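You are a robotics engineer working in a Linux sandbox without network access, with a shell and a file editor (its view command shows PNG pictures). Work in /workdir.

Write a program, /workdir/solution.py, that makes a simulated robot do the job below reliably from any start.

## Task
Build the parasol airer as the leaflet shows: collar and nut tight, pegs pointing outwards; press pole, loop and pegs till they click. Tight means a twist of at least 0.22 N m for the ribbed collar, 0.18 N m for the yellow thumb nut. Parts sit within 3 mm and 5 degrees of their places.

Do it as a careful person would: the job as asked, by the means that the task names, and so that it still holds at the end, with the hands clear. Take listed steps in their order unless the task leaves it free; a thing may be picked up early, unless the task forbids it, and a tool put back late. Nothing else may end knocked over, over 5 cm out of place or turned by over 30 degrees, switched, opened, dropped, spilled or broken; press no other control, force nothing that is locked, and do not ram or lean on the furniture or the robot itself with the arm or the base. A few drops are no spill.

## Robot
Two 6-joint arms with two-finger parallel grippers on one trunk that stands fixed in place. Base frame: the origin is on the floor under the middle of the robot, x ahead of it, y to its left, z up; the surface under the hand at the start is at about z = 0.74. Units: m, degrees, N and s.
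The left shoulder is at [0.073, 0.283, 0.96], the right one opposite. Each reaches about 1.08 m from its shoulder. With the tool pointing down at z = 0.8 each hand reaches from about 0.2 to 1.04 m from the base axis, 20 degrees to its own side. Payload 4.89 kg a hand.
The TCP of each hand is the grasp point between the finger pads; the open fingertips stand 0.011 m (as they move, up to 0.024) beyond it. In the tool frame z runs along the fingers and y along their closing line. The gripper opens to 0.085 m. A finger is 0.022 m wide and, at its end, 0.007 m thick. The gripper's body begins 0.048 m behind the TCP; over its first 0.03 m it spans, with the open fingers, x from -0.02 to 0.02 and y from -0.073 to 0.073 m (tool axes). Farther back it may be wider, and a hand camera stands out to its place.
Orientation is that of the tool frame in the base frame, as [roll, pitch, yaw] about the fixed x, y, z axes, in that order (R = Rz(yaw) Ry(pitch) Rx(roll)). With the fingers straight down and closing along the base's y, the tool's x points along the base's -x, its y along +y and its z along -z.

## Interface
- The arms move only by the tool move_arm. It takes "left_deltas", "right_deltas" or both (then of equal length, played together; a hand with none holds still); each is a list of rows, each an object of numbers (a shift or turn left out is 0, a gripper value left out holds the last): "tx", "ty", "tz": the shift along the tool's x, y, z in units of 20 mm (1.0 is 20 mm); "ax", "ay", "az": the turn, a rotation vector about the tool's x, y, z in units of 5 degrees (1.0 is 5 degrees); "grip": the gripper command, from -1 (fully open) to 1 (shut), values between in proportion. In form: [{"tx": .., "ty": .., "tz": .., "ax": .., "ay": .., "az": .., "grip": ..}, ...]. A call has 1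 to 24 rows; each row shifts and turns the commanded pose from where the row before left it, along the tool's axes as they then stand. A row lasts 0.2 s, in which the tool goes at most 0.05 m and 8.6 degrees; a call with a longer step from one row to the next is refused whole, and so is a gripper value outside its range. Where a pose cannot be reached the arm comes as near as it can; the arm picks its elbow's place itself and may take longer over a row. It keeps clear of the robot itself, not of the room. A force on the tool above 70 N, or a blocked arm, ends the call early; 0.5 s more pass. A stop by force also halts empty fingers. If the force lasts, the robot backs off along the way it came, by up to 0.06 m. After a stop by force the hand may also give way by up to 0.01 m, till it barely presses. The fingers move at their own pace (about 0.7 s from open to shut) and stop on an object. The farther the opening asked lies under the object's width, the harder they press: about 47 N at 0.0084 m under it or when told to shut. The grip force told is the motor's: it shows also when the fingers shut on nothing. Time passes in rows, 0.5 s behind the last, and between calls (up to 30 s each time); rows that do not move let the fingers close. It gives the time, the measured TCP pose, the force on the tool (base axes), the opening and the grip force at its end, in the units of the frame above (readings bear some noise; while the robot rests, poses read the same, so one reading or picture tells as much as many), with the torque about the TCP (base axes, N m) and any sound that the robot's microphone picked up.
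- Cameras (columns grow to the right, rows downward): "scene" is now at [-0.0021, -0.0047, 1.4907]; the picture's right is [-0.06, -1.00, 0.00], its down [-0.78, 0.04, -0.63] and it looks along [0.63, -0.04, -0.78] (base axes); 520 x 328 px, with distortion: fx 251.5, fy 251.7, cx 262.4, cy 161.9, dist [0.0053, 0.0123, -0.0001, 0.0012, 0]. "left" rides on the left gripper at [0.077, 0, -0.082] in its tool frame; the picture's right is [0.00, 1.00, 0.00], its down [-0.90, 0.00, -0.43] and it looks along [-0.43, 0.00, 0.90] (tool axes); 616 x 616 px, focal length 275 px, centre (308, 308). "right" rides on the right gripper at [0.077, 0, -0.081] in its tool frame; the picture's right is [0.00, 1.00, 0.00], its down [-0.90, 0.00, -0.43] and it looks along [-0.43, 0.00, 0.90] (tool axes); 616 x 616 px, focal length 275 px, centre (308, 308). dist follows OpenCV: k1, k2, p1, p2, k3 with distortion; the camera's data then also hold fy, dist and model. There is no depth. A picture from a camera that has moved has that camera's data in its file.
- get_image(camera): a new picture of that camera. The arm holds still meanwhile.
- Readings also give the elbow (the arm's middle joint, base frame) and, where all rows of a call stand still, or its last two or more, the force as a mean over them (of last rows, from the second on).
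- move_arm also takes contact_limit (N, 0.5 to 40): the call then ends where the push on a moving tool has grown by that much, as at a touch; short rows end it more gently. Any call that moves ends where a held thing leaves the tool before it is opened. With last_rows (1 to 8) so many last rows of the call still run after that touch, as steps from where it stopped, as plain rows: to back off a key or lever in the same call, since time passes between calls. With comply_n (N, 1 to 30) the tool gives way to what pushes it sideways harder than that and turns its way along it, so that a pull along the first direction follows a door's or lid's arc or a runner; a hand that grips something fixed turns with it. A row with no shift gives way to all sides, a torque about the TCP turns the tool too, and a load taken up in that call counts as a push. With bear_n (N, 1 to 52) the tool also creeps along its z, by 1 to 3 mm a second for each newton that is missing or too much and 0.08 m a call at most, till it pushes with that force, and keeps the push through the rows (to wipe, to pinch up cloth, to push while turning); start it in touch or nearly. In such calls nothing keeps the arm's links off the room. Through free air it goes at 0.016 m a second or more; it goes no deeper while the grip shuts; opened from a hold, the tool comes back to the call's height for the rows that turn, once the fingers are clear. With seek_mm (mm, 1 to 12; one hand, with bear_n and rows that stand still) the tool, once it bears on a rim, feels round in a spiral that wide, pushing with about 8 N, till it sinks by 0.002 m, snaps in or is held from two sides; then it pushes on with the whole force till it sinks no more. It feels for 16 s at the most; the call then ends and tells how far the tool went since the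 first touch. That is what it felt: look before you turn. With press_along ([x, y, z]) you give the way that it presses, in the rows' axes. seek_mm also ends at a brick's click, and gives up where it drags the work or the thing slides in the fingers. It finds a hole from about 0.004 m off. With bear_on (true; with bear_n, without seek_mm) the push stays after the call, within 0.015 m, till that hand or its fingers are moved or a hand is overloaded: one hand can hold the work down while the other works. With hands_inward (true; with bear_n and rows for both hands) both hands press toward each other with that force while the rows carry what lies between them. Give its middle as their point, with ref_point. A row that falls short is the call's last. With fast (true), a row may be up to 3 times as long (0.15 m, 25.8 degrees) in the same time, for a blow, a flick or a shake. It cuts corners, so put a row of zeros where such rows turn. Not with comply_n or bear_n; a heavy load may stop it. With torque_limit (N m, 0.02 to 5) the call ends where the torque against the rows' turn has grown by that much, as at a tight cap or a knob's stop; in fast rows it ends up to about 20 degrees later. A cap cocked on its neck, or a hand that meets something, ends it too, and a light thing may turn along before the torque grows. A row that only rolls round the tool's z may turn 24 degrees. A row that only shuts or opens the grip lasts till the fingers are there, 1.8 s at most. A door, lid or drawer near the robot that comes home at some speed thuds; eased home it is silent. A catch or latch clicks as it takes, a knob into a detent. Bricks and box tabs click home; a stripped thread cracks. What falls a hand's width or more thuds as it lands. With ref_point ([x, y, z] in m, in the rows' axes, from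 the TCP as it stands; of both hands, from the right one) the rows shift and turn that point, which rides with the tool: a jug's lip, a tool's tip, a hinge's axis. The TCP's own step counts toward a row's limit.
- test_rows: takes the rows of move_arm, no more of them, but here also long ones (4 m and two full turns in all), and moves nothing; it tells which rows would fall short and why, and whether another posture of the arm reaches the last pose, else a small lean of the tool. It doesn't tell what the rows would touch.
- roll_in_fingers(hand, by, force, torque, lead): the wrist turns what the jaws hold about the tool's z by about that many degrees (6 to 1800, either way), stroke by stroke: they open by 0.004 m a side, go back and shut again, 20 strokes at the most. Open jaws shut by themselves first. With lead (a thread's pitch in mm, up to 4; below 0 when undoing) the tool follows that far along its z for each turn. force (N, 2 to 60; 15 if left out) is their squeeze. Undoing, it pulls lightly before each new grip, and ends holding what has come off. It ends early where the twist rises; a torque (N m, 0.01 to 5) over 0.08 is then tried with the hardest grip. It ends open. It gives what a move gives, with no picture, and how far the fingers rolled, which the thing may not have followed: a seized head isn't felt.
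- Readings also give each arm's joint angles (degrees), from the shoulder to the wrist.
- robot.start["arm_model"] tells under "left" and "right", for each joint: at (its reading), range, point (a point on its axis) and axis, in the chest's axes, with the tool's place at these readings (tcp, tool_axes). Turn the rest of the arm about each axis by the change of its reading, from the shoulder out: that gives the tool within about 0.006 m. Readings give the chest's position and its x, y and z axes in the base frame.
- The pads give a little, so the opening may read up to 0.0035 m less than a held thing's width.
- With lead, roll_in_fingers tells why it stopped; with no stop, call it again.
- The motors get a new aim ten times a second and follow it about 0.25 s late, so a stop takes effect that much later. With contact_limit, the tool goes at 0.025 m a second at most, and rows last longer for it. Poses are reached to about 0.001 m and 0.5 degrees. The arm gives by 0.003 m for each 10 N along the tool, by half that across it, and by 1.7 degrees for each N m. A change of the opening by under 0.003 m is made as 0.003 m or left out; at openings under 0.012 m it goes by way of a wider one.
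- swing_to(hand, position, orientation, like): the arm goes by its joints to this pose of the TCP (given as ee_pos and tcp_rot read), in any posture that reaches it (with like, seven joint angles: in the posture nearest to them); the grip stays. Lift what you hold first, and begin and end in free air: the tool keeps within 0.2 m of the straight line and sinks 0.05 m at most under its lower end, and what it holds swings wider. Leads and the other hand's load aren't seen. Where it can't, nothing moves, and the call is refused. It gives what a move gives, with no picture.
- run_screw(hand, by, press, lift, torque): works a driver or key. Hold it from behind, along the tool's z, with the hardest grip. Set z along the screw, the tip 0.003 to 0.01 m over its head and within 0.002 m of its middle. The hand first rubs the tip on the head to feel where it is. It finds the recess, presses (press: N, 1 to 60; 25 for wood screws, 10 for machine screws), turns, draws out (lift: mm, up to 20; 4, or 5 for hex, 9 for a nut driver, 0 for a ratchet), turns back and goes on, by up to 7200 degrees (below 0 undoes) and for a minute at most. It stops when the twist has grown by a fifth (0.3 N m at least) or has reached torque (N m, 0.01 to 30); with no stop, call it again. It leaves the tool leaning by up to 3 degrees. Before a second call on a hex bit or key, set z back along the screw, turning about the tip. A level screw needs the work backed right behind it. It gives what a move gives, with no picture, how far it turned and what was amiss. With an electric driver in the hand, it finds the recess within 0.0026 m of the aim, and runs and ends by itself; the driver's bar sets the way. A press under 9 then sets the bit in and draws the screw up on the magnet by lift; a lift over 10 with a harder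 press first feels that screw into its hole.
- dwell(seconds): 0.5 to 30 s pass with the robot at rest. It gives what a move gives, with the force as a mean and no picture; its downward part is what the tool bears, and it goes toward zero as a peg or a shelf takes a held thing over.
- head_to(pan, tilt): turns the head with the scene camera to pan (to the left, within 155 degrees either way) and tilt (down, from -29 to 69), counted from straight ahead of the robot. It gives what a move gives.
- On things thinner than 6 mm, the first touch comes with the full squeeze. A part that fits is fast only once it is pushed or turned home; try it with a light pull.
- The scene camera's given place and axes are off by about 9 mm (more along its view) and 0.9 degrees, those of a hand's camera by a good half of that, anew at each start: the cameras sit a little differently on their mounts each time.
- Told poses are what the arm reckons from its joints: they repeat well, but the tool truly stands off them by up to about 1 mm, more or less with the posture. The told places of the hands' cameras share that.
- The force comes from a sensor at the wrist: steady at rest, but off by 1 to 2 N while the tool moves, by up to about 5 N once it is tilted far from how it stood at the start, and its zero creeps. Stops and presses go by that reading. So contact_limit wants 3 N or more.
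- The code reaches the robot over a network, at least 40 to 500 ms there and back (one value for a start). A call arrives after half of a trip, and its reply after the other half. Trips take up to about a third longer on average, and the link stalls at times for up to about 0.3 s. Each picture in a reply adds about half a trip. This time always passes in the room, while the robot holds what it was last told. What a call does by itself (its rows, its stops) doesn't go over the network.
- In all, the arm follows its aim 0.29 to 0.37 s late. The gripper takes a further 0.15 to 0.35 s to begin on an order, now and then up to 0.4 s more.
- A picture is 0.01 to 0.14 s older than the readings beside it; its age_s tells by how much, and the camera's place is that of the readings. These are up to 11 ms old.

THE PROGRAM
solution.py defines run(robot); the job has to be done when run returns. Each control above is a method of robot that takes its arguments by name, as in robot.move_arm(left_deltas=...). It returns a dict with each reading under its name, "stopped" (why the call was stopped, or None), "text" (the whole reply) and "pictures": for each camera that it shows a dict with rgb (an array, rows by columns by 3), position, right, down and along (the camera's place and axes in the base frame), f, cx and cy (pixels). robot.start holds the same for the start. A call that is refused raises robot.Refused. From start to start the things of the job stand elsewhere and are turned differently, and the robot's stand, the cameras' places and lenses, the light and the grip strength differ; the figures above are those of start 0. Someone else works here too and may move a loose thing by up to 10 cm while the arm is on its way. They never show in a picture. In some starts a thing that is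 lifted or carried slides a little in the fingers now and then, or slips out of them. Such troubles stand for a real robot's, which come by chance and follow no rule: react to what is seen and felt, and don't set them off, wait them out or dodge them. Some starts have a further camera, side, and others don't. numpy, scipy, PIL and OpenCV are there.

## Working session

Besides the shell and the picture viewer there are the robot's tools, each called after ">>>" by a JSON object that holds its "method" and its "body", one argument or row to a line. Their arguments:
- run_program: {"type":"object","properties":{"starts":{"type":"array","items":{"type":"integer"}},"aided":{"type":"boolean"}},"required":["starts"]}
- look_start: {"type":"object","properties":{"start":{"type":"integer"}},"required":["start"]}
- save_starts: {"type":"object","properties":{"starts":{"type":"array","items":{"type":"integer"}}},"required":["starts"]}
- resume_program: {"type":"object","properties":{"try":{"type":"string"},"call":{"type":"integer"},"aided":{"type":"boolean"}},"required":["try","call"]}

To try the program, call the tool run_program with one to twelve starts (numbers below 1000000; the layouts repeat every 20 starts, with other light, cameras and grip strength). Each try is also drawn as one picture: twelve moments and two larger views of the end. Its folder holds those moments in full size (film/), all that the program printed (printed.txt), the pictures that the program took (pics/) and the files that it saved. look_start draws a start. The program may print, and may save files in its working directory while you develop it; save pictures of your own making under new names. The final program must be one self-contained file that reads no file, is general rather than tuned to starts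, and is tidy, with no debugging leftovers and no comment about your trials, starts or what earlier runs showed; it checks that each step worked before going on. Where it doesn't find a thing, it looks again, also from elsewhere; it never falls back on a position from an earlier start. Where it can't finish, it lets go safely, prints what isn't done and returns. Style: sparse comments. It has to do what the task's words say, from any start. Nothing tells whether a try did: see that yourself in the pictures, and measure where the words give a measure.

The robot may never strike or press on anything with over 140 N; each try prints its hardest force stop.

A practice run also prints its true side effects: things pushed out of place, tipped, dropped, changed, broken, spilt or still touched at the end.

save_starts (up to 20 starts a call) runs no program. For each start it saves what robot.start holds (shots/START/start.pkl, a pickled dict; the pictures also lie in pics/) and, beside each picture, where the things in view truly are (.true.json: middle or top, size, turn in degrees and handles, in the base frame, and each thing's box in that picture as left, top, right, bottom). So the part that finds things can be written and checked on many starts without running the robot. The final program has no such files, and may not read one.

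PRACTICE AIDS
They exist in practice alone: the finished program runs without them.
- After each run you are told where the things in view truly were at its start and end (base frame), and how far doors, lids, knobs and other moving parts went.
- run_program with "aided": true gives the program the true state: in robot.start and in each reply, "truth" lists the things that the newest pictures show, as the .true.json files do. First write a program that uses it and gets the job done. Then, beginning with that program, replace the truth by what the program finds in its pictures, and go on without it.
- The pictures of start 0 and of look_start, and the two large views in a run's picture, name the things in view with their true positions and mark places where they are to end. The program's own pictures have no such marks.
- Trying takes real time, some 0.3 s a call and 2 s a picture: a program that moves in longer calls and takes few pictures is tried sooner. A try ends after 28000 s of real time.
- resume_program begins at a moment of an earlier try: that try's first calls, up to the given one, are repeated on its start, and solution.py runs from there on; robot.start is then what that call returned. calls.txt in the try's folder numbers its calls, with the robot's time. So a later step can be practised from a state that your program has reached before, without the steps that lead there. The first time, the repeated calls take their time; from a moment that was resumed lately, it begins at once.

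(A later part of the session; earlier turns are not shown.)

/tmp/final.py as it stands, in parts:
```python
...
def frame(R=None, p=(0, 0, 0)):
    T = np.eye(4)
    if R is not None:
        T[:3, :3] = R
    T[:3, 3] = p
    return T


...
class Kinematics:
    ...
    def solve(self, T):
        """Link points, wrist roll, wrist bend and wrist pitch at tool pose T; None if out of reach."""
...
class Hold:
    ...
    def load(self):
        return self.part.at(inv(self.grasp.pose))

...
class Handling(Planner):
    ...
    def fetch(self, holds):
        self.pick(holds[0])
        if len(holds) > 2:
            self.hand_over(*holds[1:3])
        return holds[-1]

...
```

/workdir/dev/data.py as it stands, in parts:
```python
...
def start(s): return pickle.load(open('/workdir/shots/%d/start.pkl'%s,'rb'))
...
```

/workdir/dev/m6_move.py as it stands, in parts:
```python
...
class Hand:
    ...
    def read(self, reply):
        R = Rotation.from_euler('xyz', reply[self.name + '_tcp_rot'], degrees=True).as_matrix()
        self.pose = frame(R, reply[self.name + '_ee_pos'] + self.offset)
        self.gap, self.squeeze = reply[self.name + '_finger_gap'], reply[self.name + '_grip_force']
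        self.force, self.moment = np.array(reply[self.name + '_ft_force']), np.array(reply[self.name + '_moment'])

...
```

```bash
cd /workdir/dev; cat x_dev.py | head -120; ls ../shots | head -30; python3 -c "
import pickle,numpy as np
s=pickle.load(open('../shots/0/start.pkl','rb'))
np.set_printoptions(precision=3,suppress=True)
for n in ('left','right'):
    m=s['arm_model'][n]
    for k in m: print(n,k,np.array(m[k]).round(3).tolist())
"
```

```text
import pickle,os,time,traceback
np.set_printoptions(precision=2,suppress=True,linewidth=170)
cv2.setNumThreads(1)
LOG=[None]; KEEP=True
def log(*a):
    if LOG[0] is None: LOG[0]=open('log.txt','a')
    print(*a,file=LOG[0],flush=True)
def v1(v,k=1,n=1): return '('+' '.join('%.*f'%(n,x*k) for x in v)+')'
class Spy:
    """counts calls and logs replies"""
    def __init__(s,robot,n=0): s.r=robot; s.start=robot.start; s.Refused=robot.Refused; s.n=n; s.job=None; s.last=robot.start
    def __getattr__(s,name):
        def f(**kw):
            try: r=getattr(s.r,name)(**kw)
            except s.Refused as e:
                log('REFUSED',name,e); raise
            s.n+=1
            if name=='get_image' and 'heard' in r['text']: log('PICTURE HEARD',r['text'][-60:])
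            if name not in('get_image','test_rows'):
                s.last=r
                o=' '.join('%s=%s'%(k,np.round(v,3) if not isinstance(v,(str,bool)) else v) for k,v in kw.items() if not k.endswith('_deltas') and k not in('hand','fast')); hs=[k[:-7] for k in kw if k.endswith('_deltas')] or [kw.get('hand')]
                out=''
                for h in hs:
                    if h and s.job:
                        H=getattr(s.job,h); T=frame(Rotation.from_euler('xyz',r[h+'_tcp_rot'],degrees=True).as_matrix(),r[h+'_ee_pos']+H.offset)
                        O=s.job.board.pose[:3,3] if s.job.board else 0
                        out+=' %s p%s e%s %.1f F%s M%s g%.1f/%.0f'%(h[0].upper(),v1(T[:3,3]-O,1000),v1((T-H.aim)[:3,3],1000),apart(T,H.aim)[1],v1(r[h+'_ft_force'],1,0),v1(r[h+'_moment'],1,2),r[h+'_finger_gap']*1000,r[h+'_grip_force'])
                extra=[l.replace('the force on the tool changed by as much as was asked; the commanded pose now lies on the row\'s line, as far along as the tool got','TOUCH').replace('stopped in ','') for l in r['text'].split('\n') if l.strip() and not l.startswith(('t:','left_','right_','chest','head pan')) and 'joints allow' not in l]
                log('#%d t%.0f %s %s%s %s'%(s.n,r['t'],name if name!='move_arm' else 'n%d'%len(kw[hs[0]+'_deltas']),o,out,' | '.join(extra)))
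            return r
        return f
def pr(T): return '%s %s'%(v1(T[:3,3],1000),v1(Rotation.from_matrix(T[:3,:3]).as_euler('xyz',degrees=True)))
def rel(job,T): return pr(inv(job.board.pose)@T)
class Pick(pickle.Pickler):
    def persistent_id(s,o):
        if type(o).__name__=='Shape':
            for k,v in SHAPES.items():
                if v is o: return ('S',k)
            for k,v in GRIPPERS.items():
                if v is o: return ('G',k)
            if o is CAMERA_HOUSING: return ('C',0)
        if isinstance(o,Spy): return ('R',0)
        if isinstance(o,type) and o.__name__ in globals() and globals()[o.__name__] is o and o.__name__[0].isupper() and o.__name__ not in('Rotation',): return ('T',o.__name__)
    def reducer_override(s,o):
        if type(o).__name__=='View': o.maps={}
        return NotImplemented
class Unpick(pickle.Unpickler):
    def persistent_load(s,p): return dict(S=lambda k:SHAPES[k],G=lambda k:gripper(k*MM),C=lambda k:CAMERA_HOUSING,R=lambda k:None,T=lambda k:globals().get(k,Survey))[p[0]](p[1])
def checkpoint(job,name):
    G=[t.grasps for t in job.loose]
    for t in job.loose: t.grasps=None
    with open('ck_%s.pkl'%name,'wb') as f: Pick(f).dump((job,job.robot.n))
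    for t,g in zip(job.loose,G): t.grasps=g
    log('== checkpoint',name,'call',job.robot.n)
def restore(robot,path,cls=None):
    job,n=Unpick(open(path,'rb')).load()
    if cls: job.__class__=cls
    upgrade(job)
    job.robot=Spy(robot,n); job.robot.job=job
    for h in job.hands:
        p=h.pose; h.read(robot.start)
        if apart(p,h.pose)[0]>.001: log('restored',h.name,(h.pose-p)[:3,3]*1000)
    return job
def upgrade(job):
    for k,v in dict(asides=0,troubled=False,checked=set(),clicked=False,spot=None,failed=[],random=np.random.default_rng(0)).items(): job.__dict__.setdefault(k,v)
    for t in job.things()+[job.board]+[h.load for h in job.hands if h.load]:
        for k,v in dict(riders=(),merit=.5,covered={},home=True).items(): t.__dict__.setdefault(k,v)
        t.grasps=None; t.shape=SHAPES[t.kind]
def fresh(robot,cls):
    spy=Spy(robot); job=cls(spy); spy.job=job; return job
def keep(name,obj):
    with open(name+'.pkl','wb') as f: Pick(f).dump(obj)
def fetch(path): return Unpick(open(path,'rb')).load()
def overlay(view,things,size=440,pad=12,blockers=(),box=None):
    pts=[]
    for t in things:
        eye=apply(inv(t.pose),view.eye); P,_,_=t.shape.contour(eye); P=apply(t.pose,P[~t.shape.hides(P,eye)])
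        P=P[view.shows(P,[b for b in [*things,*blockers] if b is not t])]; pts.append(view.project(P))
    A=np.vstack(pts+[np.zeros((0,2))])
    if box is None and not len(A): box=(308,308,308)
    if box is None: c=(A.min(0)+A.max(0))/2; r=(A.max(0)-A.min(0)).max()/2+pad
    else: c,r=np.array(box[:2]),box[2]
    k=size/(2*r)
    im=cv2.warpAffine(view.rgb,np.array([[k,0,size/2-k*c[0]],[0,k,size/2-k*c[1]]]),(size,size),flags=cv2.INTER_CUBIC)
    for i,uv in enumerate(pts):
        for p in (uv-c)*k+size/2: cv2.circle(im,(int(round(p[0])),int(round(p[1]))),1 if k>2.0 else 0,[(0,220,0),(255,0,0),(0,0,255),(200,0,200),(0,160,160),(255,128,0)][i%6],-1)
    return np.ascontiguousarray(im[::-1,::-1])
def draw(job,name,view,things,**kw):
    im=overlay(view,things,**kw); name='%03d_%s'%(job.robot.n,name)
    cv2.putText(im,name,(3,14),0,.5,(255,255,0),2); cv2.putText(im,name,(3,14),0,.5,(0,0,0),1)
    cv2.imwrite('o_%s.jpg'%name,im[...,::-1])
    if KEEP: view.picture=None; keep('v_'+name,(view,things,job.things(),[h.pose for h in job.hands],[h.load for h in job.hands]))
def guarded(f):
    def run(robot):
        try: f(robot)
        except Exception as e:
            log(traceback.format_exc()[-900:]); print('EXC',repr(e)[:100])
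    return run

def difference(a, b, basis, point):
    C = frame(basis[:3, :3], point)
    return pr(inv(C) @ b @ inv(a) @ C)


0
1
10
11
12
13
14
15
16
17
18
19
2
3
4
5
6
7
8
9
left at [-5.18, 0.83, 0.01, 99.65, 100.47, 90.03, -5.16]
left range [[-170.0, 170.0], [-95.0, 112.0], [0.0, 0.0], [2.0, 164.0], [-66.0, 273.0], [-170.0, 170.0], [-175.0, 175.0]]
left point [[0.06, 0.42, 0.0], [0.072, 0.283, 0.0], [0.072, 0.283, 0.0], [0.067, 0.414, 0.425], [0.451, 0.448, 0.354], [0.462, 0.322, 0.354], [0.562, 0.331, 0.254]]
left axis [[0.0, 0.0, -1.0], [-0.09, 0.996, 0.0], [0.0, 0.0, 0.0], [-0.09, 0.996, 0.0], [0.09, -0.996, 0.0], [0.996, 0.09, 0.0], [0.0, -0.0, 1.0]]Traceback (most recent call last):
  File "<string>", line 7, in <module>
    for k in m: print(n,k,np.array(m[k]).round(3).tolist())
                          ~~~~~~~~~~~~~~~~~~~~^^^
numpy._core._exceptions._UFuncOutputCastingError: Cannot cast ufunc 'multiply' output from dtype('float64') to dtype('bool') with casting rule 'same_kind'
```

```bash
cd /workdir/dev; cat m4_see.py | sed -n 120,290p; cat m7_survey.py
```

```text
    line = uv[:, None] + n[:, None] * (STEP * np.arange(-half - 2, half + 3))[:, None]
    a, b, c = (sample(view.rgb, line + k * d[:, None]) for k in (-1.2, 0, 1.2))
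    mean = (a + b + c) / 3
    across = norm(mean[:, 2:] - mean[:, :-2])
    lo, mid, hi = across[:, :-2], across[:, 1:-1], across[:, 2:]
    clean = np.maximum(mid - 0.6 * norm(c - a)[:, 2:-2] - 3, 0)
    strength = clean / (clean + 14) * ((mid > lo) & (mid >= hi))
    if colour:
        inside = sample(colour_map(view, colour), line[:, 2:-2] - 1.6 * n[:, None]) / 255
        strength *= np.where(outline[:, None], 0.3 + 0.7 * inside, 1)
    place = STEP * (np.arange(-half, half + 1) + 0.5 * np.clip((lo - hi) / np.minimum(lo - 2 * mid + hi, -1e-6), -1, 1))
    return strength, place


def slack(mm, degrees, basis=np.eye(4)):
    """A pose's uncertainty: shifts and turns, each one number or three along the axes of basis."""
    return np.kron(np.eye(2), basis[:3, :3]) * np.r_[np.ones(3) * mm * MM, np.radians(np.ones(3) * degrees)]


def displaced(v, pivot):
    return shift(v[:3]) @ about(frame(rotvec(v[3:])), pivot)


def fit(views, thing, spread, blockers=(), colour=None, pivot=None, searches=2, limit=250, near=np.inf):
    """The thing, moved within its uncertainty until its edges (those near the pivot) lie on those in the views."""
    pivot = thing.middle if pivot is None else pivot
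    random = np.random.default_rng(0)
    x, width = np.zeros(6), np.ones(6)
    for stage in range(searches + 2):
        pose = displaced(spread @ x, pivot) @ thing.pose
        group = [thing.at(pose)] + [t.at(pose @ t.pose) for t in thing.riders]
        probes = [probe(view, t, [*blockers, *(o for o in group if o is not t)], spread, pivot + spread[:3] @ x, limit, near)
                  for view in views for t in group if norm(t.middle - pivot) < near + t.shape.radius]
        probes = [p for p in probes if len(p[1]) > 3]
        if not probes:
            return thing.at(thing.pose)
        J, weight = (np.concatenate([p[k] for p in probes]) for k in (4, 5))
        doubt = np.sqrt(np.mean(np.sum((J * width) ** 2, 1)))
        half = int(np.clip(2.6 * doubt / STEP, 5, 60)) if stage < searches else 4
        strength, place = map(np.vstack, zip(*(edge_peaks(p, half, colour) for p in probes)))
        if stage < searches:
            few = slice(None, None, len(J) // 300 + 1)
            x, width = x + shake(strength[few], J[few] / STEP, weight[few], x, width, random), width * 0.4
        else:
            dx = np.zeros(6)
            for scale in (1.4, 0.9, 0.6):
                miss = place - (J @ dx)[:, None]
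                best = np.arange(len(J)), np.argmax(strength / (1 + (miss / scale) ** 2), 1)
                w = weight * strength[best] / (1 + (miss[best] / scale) ** 2) ** 2 * min(1, 150 / weight.sum())
                dx += np.linalg.solve(J.T @ (J * w[:, None]) + np.eye(6), J.T @ (w * miss[best]) - x - dx)
            x = x + dx
    found = thing.at(displaced(spread @ x, pivot) @ thing.pose)
    found.seen = weight.sum()
    found.support = np.sum(weight * strength[best] * np.exp(-0.5 * (miss[best] / 0.8) ** 2)) / found.seen
    return found


def best_fit(views, thing, spread, blockers=(), pivot=None, **options):
    """As fit, but also from starts well off to all sides; those have to fit clearly better."""
    pivot = thing.middle if pivot is None else pivot
    best = fit(views, thing, 0.5 * spread, blockers, pivot=pivot, **options)
    worth = best.support + 0.02
    for x in np.vstack([np.zeros(6), 2 * np.eye(6), -2 * np.eye(6)]):
        start = thing.at(displaced(spread @ x, pivot) @ thing.pose)
        if not x.any() or norm(apply(start.pose, thing.shape.hull) - apply(thing.pose, thing.shape.hull)).max() > 1.5 * MM:
            found = fit(views, start, spread, blockers, pivot=pivot, **options)
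            if found.support * min(1, found.seen / max(0.7 * best.seen, 1)) > worth:
                best, worth = found, found.support
    return best


def clearly_better(found, other):
    return found if found.support > other.support + 0.1 and found.seen > 0.6 * other.seen else other


def shake(strength, J, weight, x, width, random):
    """A random search for the small change of pose that puts most samples on edges."""
    half = strength.shape[1] // 2
    mean, cov = np.zeros(6), np.diag(width)
    start = np.arange(len(J))[:, None] * strength.shape[1]
    for _ in range(5):
        blur = np.clip(0.7 * np.sqrt(np.mean(np.sum((J @ cov) ** 2, 1))), 1.5, 6)
        span = np.arange(-int(blur), int(blur) + 1)
        soft = ndimage.grey_dilation(strength, structure=-0.8 * (span[None] / blur) ** 2) * weight[:, None]
        tries = mean + np.vstack([np.zeros(6), random.standard_normal((250, 6)) @ cov.T])
        at = np.clip(J @ tries.T + half + 0.5, 0, 2 * half).astype(int)
        score = soft.ravel()[start + at].sum(0) / weight.sum() - 0.003 * np.sum((tries + x) ** 2, 1)
        order = np.argsort(-score)[:16]
        mean = tries[order[:4]].mean(0)
        cov = np.linalg.cholesky(np.cov(tries[order].T) + 0.08 * cov @ cov.T)
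    return tries[order[0]]


def place_on_fingers(picture, mount, pads):
    """The camera's mount, shifted so that the finger pads lie where the picture shows them."""
    view = View(picture, mount)
    tries = [fit([view], pads.at(shift(k * 8 * MM * mount[:3, 2])), slack((4, 4, 5), 0.01, mount), searches=3) for k in (-1, 0, 1)]
    return inv(max(tries, key=lambda t: t.support).pose) @ mount


def calibrate(views, own, pads, fixtures):
    """The change of a camera's mount and the move of the fixtures that make all its views agree; own is in tool axes."""
    poses, centre = [v.pose for v in (own, *views)], fixtures[0].pose[:3, 3]
    x, prior = np.zeros(10), np.eye(10) * 0.01 ** -2
    for scale in (4, 3, 2, 1.5, 1, 1, 0.7, 0.7, None):
        change, move = frame(rotvec(x[3:6]), x[:3]), shift(x[6:9]) @ about(frame(rotvec(Z * x[9])), centre)
        for view, pose in zip((own, *views), poses):
            view.pose = pose @ change
        if scale is None:
            return change, move
        H, g, things = prior.copy(), -prior @ x, [t.at(move @ t.pose) for t in fixtures]
        for view, thing in [(own, pads), *itertools.product(views, things)]:
            fixed = view is not own
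            probed = probe(view, thing, [t for t in things if fixed and t is not thing], np.eye(6), view.eye, 600)
            if len(probed[1]) > 3:
                strength, place = edge_peaks(probed, int(3 * scale) + 3, None)
                best = np.arange(len(place)), np.argmax(strength / (1 + (place / scale) ** 2), 1)
                w = probed[5] * strength[best] / (1 + (place[best] / scale) ** 2) ** 2 * (1 if fixed else 12)
                (G, spin), R = np.split(probed[4], 2, 1), view.pose[:3, :3]
                J = np.column_stack([-G @ R, -spin @ R, G * fixed, (spin + np.cross(view.eye - centre, G))[:, 2] * fixed])
                H, g = H + J.T @ (J * w[:, None]), g + J.T @ (w * place[best])
        x += np.linalg.solve(H, g)


# ---------------------------------------------------------------- colours

def grey_of(view, board):
    """The colour of the grey board in this picture."""
    P = apply(board.pose, board.shape.points[board.shape.skin[:, 5] > 0.9])
    P = P[view.shows(P)]
    if len(P) > 200:
        pixels = sample(view.rgb, view.project(P)[None])[0]
        level = pixels.mean(1)
        pixels = pixels[(np.ptp(pixels, axis=1) < 0.45 * level) & (level > 60) & (level < 225) & (pixels[:, 0] < 1.15 * pixels[:, 2])]
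        if len(pixels) > 100:
            return np.median(pixels, 0)
    return np.array([150.0, 152.0, 160.0])


def colour_map(view, colour):
    """How surely each pixel has this colour, from 0 to 255."""
    if colour not in view.maps:
        raw = cv2.GaussianBlur(view.rgb, (0, 0), 0.6).astype(np.float32)
        gain = np.float32(1 / view.grey)
        clipped = ramp(raw.min(2, keepdims=True), 215, 250)
        r, g, b = cv2.split(raw * (gain * (1 - clipped) + gain.mean() * clipped))
        level = (r + g + b) / 3
        scale = np.maximum(level, 0.45)
        pink = ramp(((r + b) / 2 - g) / scale, 0.015, 0.06) * ramp((r - g) / scale, 0.02, 0.08) * ramp(level, 0.2, 0.3)
        pale = ramp(-np.abs((r - b) / scale - 0.06), -0.24, -0.15) * (1 - pink)
        if colour == 'pink':
            sure = pink
        elif colour == 'blue':
            sure = ramp((b - r) / scale, 0.13, 0.25) * ramp((g - r) / scale, 0.05, 0.15)
        elif colour == 'yellow':
            sure = ramp((g - b) / scale - np.maximum(r - g, 0) / scale, 0.22, 0.4)
        elif colour == 'black':
            sure = ramp(-level, -0.5, -0.35)
        elif colour == 'white':
            ground = cv2.blur(cv2.morphologyEx(cv2.blur(level, (3, 3)), cv2.MORPH_OPEN, np.ones((27, 27), np.uint8)), (9, 9))
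            sure = pale * ramp(level / np.clip(ground, 0.62, 1.1), 1.1, 1.3)
        else:
            ground = cv2.medianBlur(np.uint8(np.clip(level * 100, 0, 255)), 61) / np.float32(100)
            sure = pale * ramp(np.abs(level / np.maximum(ground, 0.5) - 1), 0.08, 0.25)
        view.maps[colour] = np.uint8(255 * sure)
    return view.maps[colour]
from m6_move import *


# ---------------------------------------------------------------- getting to know the table

LEVEL = 0.749
KIT = dict(peg=6, arm=6, dish=1, hub=1, disc=1, nut=1, gasket=1, collar=1, loop=1, pole=1)
ROUND_VIEWS = ((0, 3), (-75, 28), (-145, 26), (0, 30), (75, 28), (145, 26))
CLOSE_VIEWS = ((0, 3), (-40, 32), (-115, 30), (115, 30), (40, 32), (0, 30), (-75, 40), (75, 40))
SEARCH_SPOTS = ((-0.05, 0.26, 0.1), (-0.05, 0, 0.26), (-0.05, -0.26, 0.1), (-0.05, -0.55, 0.1), (0.1, 0.3, 0.1), (0.1, -0.3, 0.1))


class Survey(Rig):
    def look_round(self):
        """Both hands' views of the board from all sides, and where each hand's views put the board."""
        picture = self.robot.start['pictures']['scene']
        for _ in range(3):
            rough = find_board(View(picture, frame(camera_axes(picture), picture['position'])), LEVEL)[1]
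            views = {hand: [] for hand in self.hands}
            for yaw, slant in ROUND_VIEWS:
                goals = {h: looking_at(h, apply(rough, (-0.03, h.side * 0.23, 0)), 0.32, yaw, slant) for h in self.hands}
                self.play({h: self.track(h, [goals[h]], 0.09, 22) for h in self.hands}, fast=True)
                for hand in self.hands:
                    views[hand].append(self.snap(hand))
            places = [self.correct(hand, views[hand], rough) for hand in self.hands]
            distance, degrees = apart(*places)
            if distance < 0.008 and degrees < 2:
                return views, places
            for hand in self.hands:
                hand.mount = hand.told
                self.line(hand, pointing_down((0.55, 0.5 * hand.side, LEVEL + 0.35)), step=0.04)
            picture = self.robot.get_image(camera='scene')['pictures']['scene']
        raise Trouble('the board with the parts is not to be seen')

    def survey(self):
        """Finds the board, corrects both hand cameras, and finds the parts."""
        views, places = self.look_round()
        origin = self.left.arm.between(*places)[0](0.5)
        self.board = Thing('board', origin)
        for hand, place in zip(self.hands, places):
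            hand.offset = origin[:3, 3] - place[:3, 3]
            hand.pose, hand.aim = shift(hand.offset) @ hand.pose, shift(hand.offset) @ hand.aim
            for view in views[hand]:
                view.pose = origin @ inv(place) @ view.pose
                view.grey = grey_of(view, self.board)
        self.built, self.fixed = [Thing('foot', origin)], [Thing('racks', origin)]
        both = views[self.left] + views[self.right]
        self.fixed.append(find_leaflet(both, self.board, self.things()))
        for kind, count in KIT.items():
            side = dict(peg=1, arm=1, pole=0).get(kind, -1)
            low, high = origin[:3, 3] + [(-0.27, -0.47 if side < 0 else -0.13, -0.014), (0.2, 0.47 if side > 0 else 0.13, 0.1)]
            self.loose += find(views[self.left if side > 0 else self.right] if side else both, kind, count, low, high, self.things(), self.board)

    def correct(self, hand, views, rough):
        """Corrects a hand camera's mount from its views; returns where they put the board."""
        pads = Thing('pads', np.eye(4), pad_edges(hand.gap))
        mean = dict(views[0].picture, rgb=np.uint8(np.mean([v.rgb for v in views], 0)))
        mount = place_on_fingers(mean, hand.mount, pads)
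        for view in views:
            view.pose = view.pose @ inv(hand.mount) @ mount
        foot = fit(views, Thing('foot', rough), slack((20, 20, 3), 0.01), searches=4)
        board = fit(views, Thing('board', foot.pose), slack((4, 4, 2), (0.01, 0.01, 3)), [foot], pivot=foot.middle, searches=3)
        change, move = calibrate(views, View(mean, mount), pads, [Thing(kind, board.pose) for kind in ('foot', 'racks', 'board')])
        hand.mount = mount @ change
        return move @ board.pose

    def views_of(self, point, rounds, distance=0.25, enough=5):
        """Pictures of a point from those of these sides (yaw, slant) that the nearer hand can get to."""
        hand = self.left if point[1] > 0 else self.right
        self.make_room(hand, looking_at(hand, point, distance, 0, 0))
        room, views = self.room(hand), []
        for yaw, slant in rounds:
            poses = (looking_at(hand, point, distance + more, yaw, slant) for more in (0, 0.05, 0.1, 0.15))
            goal = next((T for T in poses if room.clearance(hand, T, OPEN) > 0.015 and T[2, 3] > self.board.pose[2, 3] + 0.1), None)
            if goal is not None and len(views) < enough:
                with contextlib.suppress(Trouble):
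                    self.travel(hand, goal, OPEN, room)
                    views.append(self.snap(hand))
        return views

    def missing(self, kind):
        return KIT[kind] - sum(t.kind == kind for t in self.built + [t for t in self.loose if is_sure(t)])

    def look_again(self, point, height=0.1):
        """Looks closely at a part of the table: checks what is known there, and finds what is not."""
        point = np.array([*point[:2], self.board.pose[2, 3]])
        offset = self.random.uniform(-15, 15)
        views = self.views_of(point, [(yaw + offset, slant) for yaw, slant in CLOSE_VIEWS])
        if len(views) < 3:
            return
        low, high = point - (0.2, 0.2, 0.014), point + (0.2, 0.2, height)
        self.follow_airer(views)
        for thing in [t for t in self.loose if np.all(np.abs(t.middle - point)[:2] < 0.17)]:
            others = self.things(thing)
            seen = levelled(views, settle(views, thing, others, 1.2, 3, limit=400), others, point[2])
            log('again', thing.kind, rel(self, seen.pose), '%.2f -> %.2f seen %.0f moved %.1f' % (thing.merit, seen.merit, seen.seen, 1000 * apart(seen.pose, thing.pose)[0]))
            if seen.seen > 60 or not is_sure(thing):
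                self.loose.remove(thing)
                self.loose += [seen] if is_sure(seen) else []
        for kind in KIT:
            count = self.missing(kind)
            if count > 0:
                doubtful = [t for t in self.loose if t.kind == kind and not is_sure(t)]
                found = find(views, kind, count, low, high, self.things(), self.board)
                log('found', kind, [rel(self, t.pose) + ' %.2f' % t.merit for t in found])
                self.loose = [t for t in self.loose if t not in doubtful] + sorted(doubtful + found, key=lambda t: -t.merit)[:count]
        draw(self, 'again', views[0], [t for t in self.loose if norm(t.middle - point) < 0.25], size=880)

    def search(self, kinds):
        """Goes over the table until the parts of these kinds have all been seen well."""
        for x, y, height in SEARCH_SPOTS:
            if any(self.missing(kind) > 0 for kind in kinds):
                self.look_again(apply(self.board.pose, (x, y, 0)), height)

    def follow_airer(self, views):
        """Finds the airer anew if it does not stand where it stood."""
        airer = self.built[0].carrying(self.built)
        seen = best_fit(views, airer, slack((3, 3, 0.1), (0.01, 0.01, 5 if len(self.built) > 7 else 0.5)), self.fixed, limit=120)
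        log('airer', difference(airer.pose, seen.pose, self.board.pose, airer.middle), '%.2f %.0f' % (seen.support, seen.seen))
        if seen.seen > 300 and seen.support < 0.3:
            starts = [airer.at(shift(x, y, 0) @ airer.pose) for x, y in itertools.product(np.arange(-0.1, 0.11, 0.025), repeat=2)]
            best = max((fit(views[:2], t, slack((10, 10, 0.1), (0.01, 0.01, 6)), searches=3, limit=40) for t in starts), key=lambda t: t.support)
            best = best_fit(views, best, slack((2, 2, 0.1), (0.01, 0.01, 8)), self.fixed, limit=120)
            log('airer moved?', difference(airer.pose, best.pose, self.board.pose, airer.middle), '%.2f' % best.support)
            seen = best if best.support > seen.support + 0.08 else seen
        distance, degrees = apart(seen.pose, airer.pose)
        if seen.seen > 1000 and seen.support > 0.3 and (distance > 0.0035 or degrees > 2):
            self.move_built(seen.pose @ inv(airer.pose), self.built)

    def move_built(self, move, things):
        for thing in things:
            thing.pose = move @ thing.pose
```

```bash
cd /workdir/runs; grep -n "joint" 029_start54/log.txt | head -8 | cut -c1-420; echo; grep -n "joint\|out of reach" 029_start48/log.txt | head -5 | cut -c1-420; echo;  grep -n "joint\|out of reach" 029_start55/log.txt | head -3 | cut -c1-420; ls 029_start54 | grep -v "^o_\|^v_\|^ck_"; grep -ho "joint [0-9] at its end" */log.txt | sort | uniq -c
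```

```text
702:#555 t1304 n14  L p(-14.6 100.2 254.0) e(-45.6 119.5 -35.0) 42.6 F(2 -1 2) M(0.14 0.31 -0.08) g6.0/44 left hand out of reach, approached as far as the arm can: row 9 (row 9: joint 4 at its end (1 is at the shoulder); short by 0.008 m and 3.0 degrees)
706:#557 t1306 n17  L p(-18.1 92.0 252.8) e(71.8 312.1 176.9) 41.7 F(1 -1 1) M(0.20 0.27 -0.04) g6.0/44 left hand out of reach, approached as far as the arm can: row 1 (row 1: joint 4 at its end (1 is at the shoulder); short by 0.01 m and 2.0 degrees)
708:#559 t1309 n19  L p(-23.7 85.4 251.8) e(66.2 305.5 175.9) 23.2 F(2 -1 1) M(0.16 0.31 -0.08) g6.0/43 left hand out of reach, approached as far as the arm can: row 1 (row 1: joint 4 at its end (1 is at the shoulder); short by 0.009 m and 1.0 degrees)
714:#565 t1318 n8  L p(-47.0 135.3 270.3) e(53.2 -284.6 0.3) 21.2 F(2 -2 2) M(0.27 0.31 -0.05) g14.0/0 left hand out of reach, approached as far as the arm can: row 2 (row 2: joint 4 at its end (1 is at the shoulder); short by 0.042 m and 4.0 degrees)
718:#567 t1320 n7  L p(-53.2 163.6 268.9) e(47.0 -256.3 -1.1) 19.7 F(2 -1 2) M(0.21 0.27 -0.06) g14.0/0 left hand out of reach, approached as far as the arm can: row 2 (row 2: joint 4 at its end (1 is at the shoulder); short by 0.057 m and 5.0 degrees)
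722:#569 t1322 n7  L p(-58.7 189.9 267.9) e(41.5 -230.0 -2.1) 18.2 F(1 -1 2) M(0.24 0.23 -0.04) g14.0/0 left hand out of reach, approached as far as the arm can: row 2 (row 2: joint 4 at its end (1 is at the shoulder); short by 0.051 m and 4.0 degrees)
726:#571 t1324 n6  L p(-63.0 210.1 266.2) e(37.2 -209.8 -3.8) 17.5 F(2 -2 1) M(0.23 0.27 -0.04) g14.0/0 left hand out of reach, approached as far as the arm can: row 1 (row 1: joint 4 at its end (1 is at the shoulder); short by 0.01 m and 1.0 degrees)
730:#573 t1326 n6  L p(-67.2 228.4 265.1) e(33.0 -191.5 -4.9) 16.8 F(2 -1 2) M(0.19 0.27 -0.05) g14.0/0 left hand out of reach, approached as far as the arm can: row 1 (row 1: joint 4 at its end (1 is at the shoulder); short by 0.009 m and 1.0 degrees)

287:#245 t616 n8 contact_limit=8 L p(-5.8 -80.5 282.1) e(-2.2 3.2 -9.5) 0.4 F(-0 0 -1) M(0.00 -0.01 -0.03) g19.6/0 left hand out of reach, approached as far as the arm can: row 6 (row 6: joint 3 at its end (1 is at the shoulder); short by 0.007 m and 0.0 degrees)
291:#246 t619 n9 contact_limit=8 L p(-7.4 -80.7 290.7) e(-4.3 11.4 -40.0) 0.9 F(0 1 -1) M(-0.07 0.02 -0.02) g19.6/0 left hand out of reach, approached as far as the arm can: row 4 (row 4: joint 3 at its end (1 is at the shoulder); short by 0.008 m and 0.0 degrees)
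293:#247 t623 n13 contact_limit=8 L p(-9.8 -81.3 300.2) e(-7.2 19.2 -69.6) 1.4 F(0 0 -1) M(0.00 0.06 0.00) g19.6/0 left hand out of reach, approached as far as the arm can: row 8 (row 8: joint 3 at its end (1 is at the shoulder); short by 0.006 m and 0.0 degrees)

987:#788 t1739 n8 contact_limit=8 L p(-108.0 75.9 674.0) e(-0.2 0.3 -30.0) 0.2 F(1 1 -0) M(-0.13 0.09 0.02) g23.1/0 left hand out of reach, approached as far as the arm can: row 3 (row 3: joint 3 at its end (1 is at the shoulder); short by 0.006 m and 0.0 degrees)
991:#789 t1743 n12 contact_limit=8 L p(-108.4 76.6 675.4) e(-0.5 0.8 -68.6) 0.4 F(0 1 -1) M(-0.21 0.04 0.01) g23.1/0 left hand out of reach, approached as far as the arm can: row 6 (row 6: joint 3 at its end (1 is at the shoulder); short by 0.007 m and 0.0 degrees)
calls.txt
film
film.png
log.txt
pics
printed.txt
solution.py
      8 joint 3 at its end
     14 joint 4 at its end
```

```bash
cd /workdir/runs; sed -n 680,706p 029_start54/log.txt | cut -c1-260; grep -n "^555\|^ *555" 029_start54/calls.txt | cut -c1-300; cat ../dev/ld.py
```

```text
found peg []
found loop ['(46.3 -275.6 10.9) (99.4 -1.9 -88.7) 0.70']
plan loop (46.3 -275.6 10.9) (99.4 -1.9 -88.7) right 0.88 w35 o51 (17.1 -275.7 26.8) (-178.1 -0.0 -178.7) | right 1.08 w35 o49 (-50.3 231.9 152.7) (-180.0 -49.7 140.0) | left 1.03 w6 o20 (-69.7 248.1 147.3) (-130.3 -0.0 -130.0) | left 0.00 w6 o16 (0.7 -1.7 257
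#535 t1258 n1  R p(-6.5 -286.2 161.5) e(0.4 -0.1 0.2) 0.2 F(-0 2 -0) M(-0.22 -0.02 -0.05) g50.4/0 
#536 t1260 n6  R p(17.2 -273.8 76.7) e(-0.0 0.2 -0.1) 0.1 F(-1 1 1) M(-0.19 -0.14 0.00) g50.4/0 
pre loop (-0.7 -0.2 0.1) (-0.1 -0.6 -0.1) 0.82 128
#538 t1264 n12 contact_limit=10 R p(16.7 -275.7 26.6) e(0.1 0.2 -0.2) 0.1 F(-0 2 1) M(-0.21 0.00 0.01) g50.4/0 
#539 t1267 n1  R p(16.6 -275.7 26.6) e(-0.0 0.2 -0.2) 0.1 F(-0 1 1) M(-0.20 -0.01 0.01) g34.4/45 
#540 t1269 n7 contact_limit=12 R p(16.7 -275.3 58.7) e(0.1 0.6 -0.1) 0.1 F(-0 1 0) M(-0.11 -0.02 -0.01) g34.4/45 
#541 t1275 n24  R p(-49.5 232.3 156.2) e(0.9 0.4 -0.1) 0.2 F(-2 0 -2) M(0.05 -0.09 -0.06) g34.4/45 
#542 t1276 n1  R p(-49.4 232.4 152.6) e(1.0 0.5 -0.1) 0.2 F(-2 -0 -2) M(0.11 -0.08 -0.12) g34.4/45 
held loop (0.6 -0.7 1.1) (0.8 -4.1 -0.5) 0.59 121
#544 t1278 n1  L p(-100.7 419.9 270.1) e(-0.5 -0.0 0.1) 0.3 F(0 -2 1) M(0.22 0.04 -0.03) g20.0/0 
#545 t1281 n8  L p(-123.8 293.6 157.8) e(0.4 1.0 2.0) 1.4 F(4 2 4) M(0.33 0.62 -0.67) g20.0/0 
#546 t1286 swing_to position=[0.51 0.2  0.9 ] orientation=[ -98.04   -0.26 -129.12] L p(-124.1 292.6 155.6) e(0.1 -0.0 -0.2) 0.3 F(4 2 3) M(0.26 0.50 -0.61) g20.0/0 
#548 t1288 n4  L p(-95.3 269.2 169.3) e(0.2 -0.1 -0.2) 0.2 F(3 0 3) M(0.18 0.54 -0.31) g20.0/0 
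taker sees 2 (0.5 -1.5 1.7) (-3.8 1.1 -0.5) 0.44
#550 t1292 n11 contact_limit=10 L p(-68.8 247.4 146.5) e(0.3 0.4 0.3) 0.3 F(2 0 3) M(0.14 0.47 -0.26) g20.0/0 
#551 t1293 n1  L p(-69.0 247.4 146.3) e(0.1 0.4 0.1) 0.3 F(2 1 3) M(0.12 0.44 -0.32) g6.0/44 
#552 t1295 n1  R p(-49.3 232.1 152.9) e(1.1 0.2 0.2) 0.2 F(-1 0 -2) M(0.05 -0.06 -0.04) g49.2/0 
#553 t1297 n6  R p(-19.1 207.6 185.2) e(1.0 -0.1 -0.1) 0.1 F(-2 0 -2) M(0.08 -0.05 -0.08) g49.2/0 
#554 t1301 n14  R p(-100.3 -419.3 270.2) e(-0.5 0.7 0.2) 0.2 F(-1 1 1) M(-0.20 -0.12 0.00) g49.2/0 
#555 t1304 n14  L p(-14.6 100.2 254.0) e(-45.6 119.5 -35.0) 42.6 F(2 -1 2) M(0.14 0.31 -0.08) g6.0/44 left hand out of reach, approached as far as the arm can: row 9 (row 9: joint 4 at its end (1 is at the shoulder); short by 0.008 m and 3.0 degrees)
#556 t1304 swing_to position=[0.62 0.01 1.  ] orientation=[-162.9   15.5 -171.5] L p(-14.6 100.4 254.0) e(-45.6 119.7 -35.0) 42.7 F(2 -1 2) M(0.15 0.32 -0.08) g6.0/44 
TROUBLE Trouble('the left hand did not arrive') 
== checkpoint 556 call 556
#557 t1306 n17  L p(-18.1 92.0 252.8) e(71.8 312.1 176.9) 41.7 F(1 -1 1) M(0.20 0.27 -0.04) g6.0/44 left hand out of reach, approached as far as the arm can: row 1 (row 1: joint 4 at its end (1 is at the shoulder); short by 0.01 m and 2.0 degrees)
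555:555 1303.5 s move_arm
import os,sys,glob; os.environ['OMP_NUM_THREADS']='1'; os.environ['OPENBLAS_NUM_THREADS']='1'
exec(compile(open('/workdir/solution.py').read(),'solution.py','exec'),globals())
def V(run,name): return fetch(sorted(glob.glob('/workdir/runs/%s*/v_*%s*.pkl'%(run,name)))[0])
def montage(ims,path='/workdir/pics/a.png',cols=4):
    h,w=ims[0].shape[:2]; ims=list(ims)+[np.zeros_like(ims[0])]*(-len(ims)%cols if len(ims)>cols else 0); cols=min(cols,len(ims))
    cv2.imwrite(path,np.vstack([np.hstack(ims[k:k+cols]) for k in range(0,len(ims),cols)])[...,::-1])
```

```bash
cd /workdir/dev; cat > t_j4.py <<'E'
exec(open('ld.py').read())
job,n=fetch('/workdir/runs/029_start54/ck_556.pkl')
h=job.left
def joints(h,T):
    q=h.arm.solve(T); s=h.arm.shoulder
    if q is None: return None
    d=q['w']-s; hh=np.arctan2(d[1],d[0])-np.arcsin(h.arm.offset/np.hypot(d[0],d[1])); ahead=np.array([np.cos(hh),np.sin(hh),0])
    up=q['elbow']-s; fo=q['p5']-q['elbow']
    j2=np.degrees(np.arctan2(up@ahead,up[2])); j23=np.degrees(np.arctan2(fo@ahead,fo[2]))
    return np.round([np.degrees(hh),j2,j23-j2,j23+q['pitch'],q['bend'],q['roll'],q['pitch']],1)
for p,o in (([0.51,0.2,0.9],[-98.04,-0.26,-129.12]),([0.62,0.01,1.],[-162.9,15.5,-171.5])):
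    T=frame(Rotation.from_euler('xyz',o,degrees=True).as_matrix(),p); print(joints(h,T))
print(joints(h,h.pose))
s=pickle.load(open('../shots/0/start.pkl','rb'))
for name in ('left','right'):
    H=Hand(s,name); print(joints(H,H.pose),s[name+'_joint angles'], H.arm.upper,H.arm.fore,H.arm.wrist,H.arm.hand,H.arm.offset)
print(list(s.keys()))
E
python3 t_j4.py; cd ../runs; grep -h "swing_to" 02[3-9]*/log.txt | awk '{print $1,$2}' | head -0; python3 - <<'E'
import glob,re
for f in sorted(glob.glob('/workdir/runs/02[3-9]*/calls.txt')):
    L=[l.split() for l in open(f) if l[0].isdigit()]
    out=[]
    for a,b in zip(L,L[1:]):
        if b[3]=='swing_to' and float(b[1])-float(a[1])>2.0: out.append((b[0],round(float(b[1])-float(a[1]),1)))
    print(f.split('/')[-2],sum(l[3]=='swing_to' for l in L),out)
E
```

```text
[  14.9   54.7 -215.   -83.8  143.3   79.3   76.5]
[-22.6  19.4  97.1 138.5  96.9  30.1  21.9]
[-22.5  19.2  97.  138.2  96.9  30.1  21.9]
[  5.2   0.8  99.7 100.5  90.   -5.2   0. ] [-5.2, 0.8, 0.0, 99.6, 100.5, 90.0, -5.2] 0.42504310470617507 0.392012678266501 0.10001336999999998 0.24209464 -0.13400741999999996
[  8.8  22.4  83.6 106.   90.   -8.8  -0. ] [8.8, 22.4, 0.0, 83.6, 106.0, 90.0, 8.8] 0.42504589340648036 0.3919889910376103 0.09995271 0.24202508 0.13401586999999998
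['stopped', 'text', 't', 'left_ee_pos', 'left_tcp_rot', 'left_ft_force', 'left_moment', 'left_finger_gap', 'left_grip_force', 'left_joint angles', 'left_elbow', 'right_ee_pos', 'right_tcp_rot', 'right_ft_force', 'right_moment', 'right_finger_gap', 'right_grip_force', 'right_joint angles', 'right_elbow', 'chest position', 'chest axes', 'head pan, tilt', 'pictures', 'arm_model']
023_start20 0 []
023_start23 1 []
023_start25 12 []
023_start29 39 []
024_start24 13 []
024_start30 64 []
024_start32 51 []
024_start33 27 []
025_start24 5 []
026_start24 7 []
027_start24 1 []
028_start41 44 []
028_start42 45 []
028_start44 60 []
028_start53 51 []
029_start46 52 []
029_start47 70 []
029_start48 27 []
029_start51 48 []
029_start54 45 [('546', 5.4)]
029_start55 55 []
029_start56 49 []
029_start58 45 []
```

```bash
cd /workdir/runs; grep -n "^goal" 029_start55/log.txt | tail -9; grep -n "^goal" 029_start58/log.txt | tail -9; ls 029_start55/*hover_loop* 029_start58/*hover_loop*; for r in 46 47 51 56; do grep -A0 "^goal\|^plan" 029_start$r/log.txt | grep -A1 "plan loop" | grep goal; done; cat ../dev/show.py; sed -n 670,688p 029_start55/log.txt | cut -c1-200
```

```text
380:goal (-0.1 -0.3 0.0) (0.0 -0.0 0.0) 0.51 142
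400:goal (0.1 0.6 0.3) (0.0 -0.0 -0.0) 0.59 133
685:goal (-1.1 -1.3 -0.1) (0.0 -0.0 -7.1) 0.56 278
724:goal (11.9 14.7 -0.1) (0.0 -0.0 6.4) 0.54 132
761:goal (17.1 -0.3 0.0) (-0.0 -0.0 7.0) 0.71 108
796:goal (-4.8 15.5 -0.1) (0.0 0.0 7.3) 0.61 119
834:goal (8.0 -12.1 0.0) (-0.0 0.0 6.9) 0.62 82
893:goal (-13.9 3.2 0.1) (0.0 0.0 6.5) 0.62 110
951:goal (-7.9 -11.2 -0.1) (0.0 0.0 7.1) 0.61 105
500:goal (0.2 -0.0 0.0) (-0.0 0.0 0.0) 0.45 161
520:goal (0.3 -0.5 0.2) (-0.0 -0.0 0.0) 0.54 137
708:goal (0.7 -0.3 0.0) (-0.0 0.0 -7.7) 0.53 291
740:goal (10.1 14.5 -0.0) (0.0 -0.0 7.2) 0.50 102
778:goal (16.3 -1.3 -0.0) (-0.0 -0.0 7.5) 0.70 108
813:goal (-7.6 17.2 -0.1) (-0.0 0.0 7.8) 0.57 120
853:goal (6.4 -15.0 -0.1) (0.0 0.0 8.0) 0.53 93
928:goal (-0.1 0.5 0.0) (0.0 0.0 0.2) 0.51 114
1001:goal (-10.9 -13.6 -0.0) (-0.0 0.0 7.6) 0.61 102
029_start55/o_519_hover_loop.jpg
029_start55/v_519_hover_loop.pkl
029_start58/o_565_hover_loop.jpg
029_start58/v_565_hover_loop.pkl
#!/usr/bin/env python3
# show.py RUN [glob ...] : montage of the overlay pictures of a run
import sys,glob; from mont import mont; from PIL import Image
d=glob.glob('/workdir/runs/%s*'%sys.argv[1])[0]; F=sorted(sum([glob.glob(d+'/o_*%s*.jpg'%g) for g in (sys.argv[2:] or [''])],[]))[-20:]
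n=len(F); cols=4 if n>6 else 3 if n>4 else max(n,1) if n<4 else 4
mont([Image.open(f) for f in F],cols if n<=12 else 5,scale=1 if n<=8 else .8 if n<=12 else .7); print(n)
#503 t1188 n5 contact_limit=12 R p(-140.6 -174.9 114.4) e(-0.1 0.5 -0.3) 0.3 F(1 1 0) M(-0.07 0.11 -0.02) g34.3/48 
#504 t1193 n21  R p(-69.3 231.8 202.1) e(0.4 -0.3 -0.6) 0.3 F(3 -2 1) M(0.06 0.38 0.38) g34.3/47 
held loop (0.5 -0.4 -0.1) (0.7 2.3 -0.5) 0.58 121
#506 t1195 n1  L p(-100.6 419.8 269.7) e(0.0 -0.1 -0.3) 0.2 F(-0 -0 0) M(0.07 -0.07 0.00) g20.5/0 
#507 t1198 n8  L p(1.5 291.4 209.8) e(-0.2 -0.1 0.1) 0.1 F(0 -3 -3) M(-0.21 0.24 -0.39) g20.5/0 
#509 t1199 n4  L p(-26.9 267.1 221.7) e(0.4 -0.3 0.4) 0.2 F(1 -2 -2) M(0.05 0.18 -0.31) g20.5/0 
taker sees 2 (0.4 -0.7 0.9) (0.0 0.8 0.5) 0.62
#511 t1203 n11 contact_limit=10 L p(-51.8 246.2 195.8) e(0.0 -0.5 -0.1) 0.3 F(0 -2 -3) M(0.00 0.19 -0.26) g20.5/0 
#512 t1205 n1  L p(-51.6 246.2 195.9) e(0.2 -0.5 -0.0) 0.3 F(1 -2 -2) M(0.01 0.38 -0.22) g5.9/47 
#513 t1206 n1  R p(-69.5 231.5 202.5) e(0.2 -0.6 -0.2) 0.2 F(3 -2 1) M(0.09 0.40 0.39) g49.2/0 
#514 t1208 n5  R p(-98.2 207.6 235.1) e(0.2 0.1 -0.4) 0.0 F(4 -2 1) M(0.11 0.45 0.42) g49.2/0 
#515 t1212 n12  R p(-99.5 -420.1 270.6) e(-0.0 0.1 0.6) 0.2 F(0 0 -0) M(-0.03 0.02 0.00) g49.2/0 
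#516 t1214 n9  L p(30.4 -19.0 289.4) e(0.1 -0.9 0.4) 0.1 F(-0 0 -1) M(-0.01 -0.08 0.01) g5.9/46 
#518 t1216 n3  L p(0.6 0.8 278.9) e(-0.4 -0.2 -0.1) 0.1 F(-0 -0 -0) M(0.02 -0.03 0.01) g5.9/47 
held loop (0.1 -0.0 -0.0) (-0.0 -0.0 -0.0) 0.88 26
goal (-1.1 -1.3 -0.1) (0.0 -0.0 -7.1) 0.56 278
#520 t1219 n3  L p(-0.4 -0.4 274.4) e(-0.3 -0.1 0.4) 0.1 F(0 0 -0) M(-0.05 0.01 0.01) g5.9/47 
#521 t1221 n9 contact_limit=7 L p(-0.2 -0.7 257.2) e(-0.1 -0.4 5.2) 0.1 F(-0 0 1) M(-0.04 -0.06 0.02) g5.9/46 row 9 (left hand): TOUCH
#522 t1222 swing_to position=[0.58 0.01 1.01] orientation=[180.    0.  139.8] L p(-0.2 -0.7 257.2) e(-0.1 -0.4 5.2) 0.1 F(0 0 0) M(-0.03 -0.02 0.01) g5.9/46 
```

```bash
cd /workdir/runs; grep -h "^plan loop\|did not close on the loop\|loop slipped\|loop is not held" 02[3-9]*/log.txt | cut -c1-150; ls 029_start54/ck_* | tail -22 | tr '\n' ' '; grep -n "loop" ../dev/m3_parts.py
```

```text
plan loop (35.4 -127.7 12.1) (-99.6 -1.8 155.4) right 0.62 w35 o51 (23.1 -155.7 27.6) (178.2 -0.0 -114.6) | right -1.97 w35 o51 (-17.6 -300.0 28.1) (1
plan loop (14.4 -299.5 11.6) (99.5 1.7 -90.8) right 0.80 w35 o51 (-14.8 -299.6 27.5) (178.3 -0.0 179.2) | right 1.11 w35 o49 (-50.3 231.9 202.7) (-180
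plan loop (80.7 -171.6 10.9) (99.0 1.3 35.8) right 0.89 w35 o51 (98.1 -195.1 26.9) (178.7 -0.0 -54.2) | right 1.01 w35 o49 (-50.4 -248.1 152.7) (180.0
plan loop (-16.8 -169.8 10.8) (99.1 0.4 -99.8) right 1.14 w17 o33 (-26.4 -168.3 31.6) (179.6 20.0 170.0) | right 0.64 w17 o31 (-43.8 -253.6 91.7) (-18
plan loop (44.5 -141.7 11.1) (-98.3 -2.1 -78.9) right 0.57 w35 o51 (74.5 -135.2 27.1) (-177.9 -0.0 -168.9) | right -1.96 w35 o51 (18.2 -260.0 27.8) (-
plan loop (-75.1 -124.9 11.2) (99.0 1.9 28.4) right 1.81 w17 o33 (-67.9 -137.0 28.9) (-177.5 -40.0 116.8) | right -1.25 w17 o33 (-57.2 -254.8 30.5) (-
plan loop (-69.8 -249.3 11.1) (98.9 2.6 65.2) right 0.84 w35 o51 (-42.9 -260.9 27.1) (-177.4 -0.0 155.2) | right 1.01 w35 o49 (-69.6 232.0 202.7) (-18
plan loop (31.7 -142.7 10.3) (-97.8 -2.1 -65.0) right 0.67 w35 o51 (56.6 -130.4 27.2) (-177.9 0.0 -155.0) | right -1.95 w35 o51 (15.4 -260.0 28.7) (-1
plan loop (-14.5 -260.0 10.3) (-98.2 -2.1 -90.5) right 0.97 w17 o33 (-13.8 -259.3 30.3) (-177.9 0.0 179.5) | right 0.98 w17 o31 (-75.3 220.8 142.5) (-
plan loop (44.9 -141.2 10.6) (98.2 1.8 100.9) right 0.75 w35 o51 (73.6 -135.1 26.8) (-178.2 -0.0 -169.1) | right -1.96 w35 o51 (16.8 -260.0 28.1) (-18
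plan loop (-13.2 -260.8 11.2) (98.9 1.6 90.3) right 0.76 w35 o51 (16.0 -260.2 27.2) (-178.4 0.0 -179.7) | right 1.01 w35 o49 (-69.6 231.9 152.7) (-180
plan loop (-59.3 270.9 9.1) (64.5 4.4 98.9) left 2.16 w17 o28 (-61.1 272.3 30.7) (-175.6 -0.0 -171.1) | left 0.69 w17 o31 (-44.8 252.8 137.6) (180.0 3
plan loop (-73.1 -153.3 11.4) (-99.2 -0.9 0.5) right 1.30 w17 o33 (-73.3 -159.1 29.5) (179.0 -20.0 90.9) | right 1.59 w17 o31 (-37.3 -256.2 93.9) (144
plan loop (27.2 -165.1 11.0) (-98.2 -2.0 -87.4) right 0.58 w35 o51 (57.9 -163.2 27.0) (-178.0 -0.0 -177.4) | right -1.82 w35 o51 (-41.8 -260.0 27.8) (
plan loop (-73.5 -260.6 11.7) (-99.0 -1.7 -89.3) right 0.57 w35 o51 (-42.9 -259.8 27.4) (-178.3 -0.0 -179.3) | right 1.01 w35 o49 (-69.2 232.3 203.1) 
plan loop (-20.1 -174.6 10.4) (98.3 1.9 -149.5) right 0.88 w35 o51 (-35.5 -149.7 26.6) (178.1 -0.0 120.5) | right -1.85 w35 o51 (-56.8 -260.0 28.1) (-
plan loop (-146.4 -113.4 11.3) (-99.3 -3.2 168.7) right 0.72 w35 o51 (-150.9 -140.6 27.8) (176.8 -0.0 -101.3) | right 1.01 w35 o49 (-49.8 -248.6 152.3
plan loop (86.4 -96.9 11.5) (99.1 1.1 41.5) right 0.80 w35 o51 (106.0 -118.6 27.4) (-178.9 0.0 131.5) | right -1.82 w35 o51 (56.4 -260.0 28.4) (-180.0
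TROUBLE Trouble('the fingers did not close on the loop') 
plan loop (89.9 -95.7 10.8) (98.8 1.2 44.0) right 0.90 w35 o51 (110.4 -116.5 26.9) (178.8 -0.0 -46.0) | right -1.81 w35 o51 (44.3 -256.7 28.3) (-180.0
TROUBLE Trouble('the fingers did not close on the loop') 
plan loop (117.9 -65.7 10.9) (99.3 2.1 -9.3) right 0.68 w35 o51 (113.7 -94.6 24.3) (177.9 -0.0 -99.3) | right -1.54 w35 o51 (3.7 -260.0 25.9) (-180.0 
plan loop (34.1 -259.7 11.3) (99.7 1.3 -91.1) right 0.80 w35 o51 (4.9 -259.5 27.2) (178.7 -0.0 178.9) | right 1.08 w35 o49 (-50.3 231.8 152.7) (-180.0
TROUBLE Trouble('the fingers did not close on the loop') 
plan loop (46.3 -275.6 10.9) (99.4 -1.9 -88.7) right 0.88 w35 o51 (17.1 -275.7 26.8) (-178.1 -0.0 -178.7) | right 1.08 w35 o49 (-50.3 231.9 152.7) (-1
plan loop (-64.7 -161.4 10.5) (97.1 1.9 -168.9) right 0.68 w35 o51 (-71.0 -132.6 27.0) (-178.1 -0.0 -78.9) | right 0.97 w35 o49 (-69.3 232.2 202.6) (-
plan loop (6.6 -134.0 11.2) (-99.1 -1.8 -144.1) right 0.65 w35 o51 (24.9 -158.5 26.9) (-178.2 0.0 125.9) | right -1.87 w35 o51 (-22.2 -240.0 28.0) (-1
plan loop (-53.0 -239.9 10.8) (-98.1 -1.8 -89.4) right 0.59 w35 o51 (-22.3 -239.1 26.8) (-178.2 -0.0 -179.4) | right 0.99 w35 o49 (-69.1 232.4 203.1) 
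plan loop (-23.6 -113.6 11.1) (-98.8 -2.0 -105.7) right 0.63 w35 o51 (6.1 -121.3 26.9) (-178.0 0.0 164.3) | right -1.84 w35 o51 (18.0 -240.0 27.9) (-1
plan loop (-13.7 -240.2 11.5) (-99.3 -1.4 -91.1) right 0.60 w35 o51 (16.9 -240.4 27.2) (-178.6 0.0 178.9) | right 1.02 w35 o49 (-69.2 232.3 203.1) (-1
029_start54/ck_273.pkl 029_start54/ck_289.pkl 029_start54/ck_305.pkl 029_start54/ck_321.pkl 029_start54/ck_336.pkl 029_start54/ck_365.pkl 029_start54/ck_370.pkl 029_start54/ck_386.pkl 029_start54/ck_408.pkl 029_start54/ck_469.pkl 029_start54/ck_516.pkl 029_start54/ck_523.pkl 029_start54/ck_556.pkl 029_start54/ck_566.pkl 029_start54/ck_568.pkl 029_start54/ck_570.pkl 029_start54/ck_572.pkl 029_start54/ck_574.pkl 029_start54/ck_576.pkl 029_start54/ck_578.pkl 029_start54/ck_580.pkl 029_start54/ck_582.pkl 27:def make_loop():
77:    loop=make_loop(),
```

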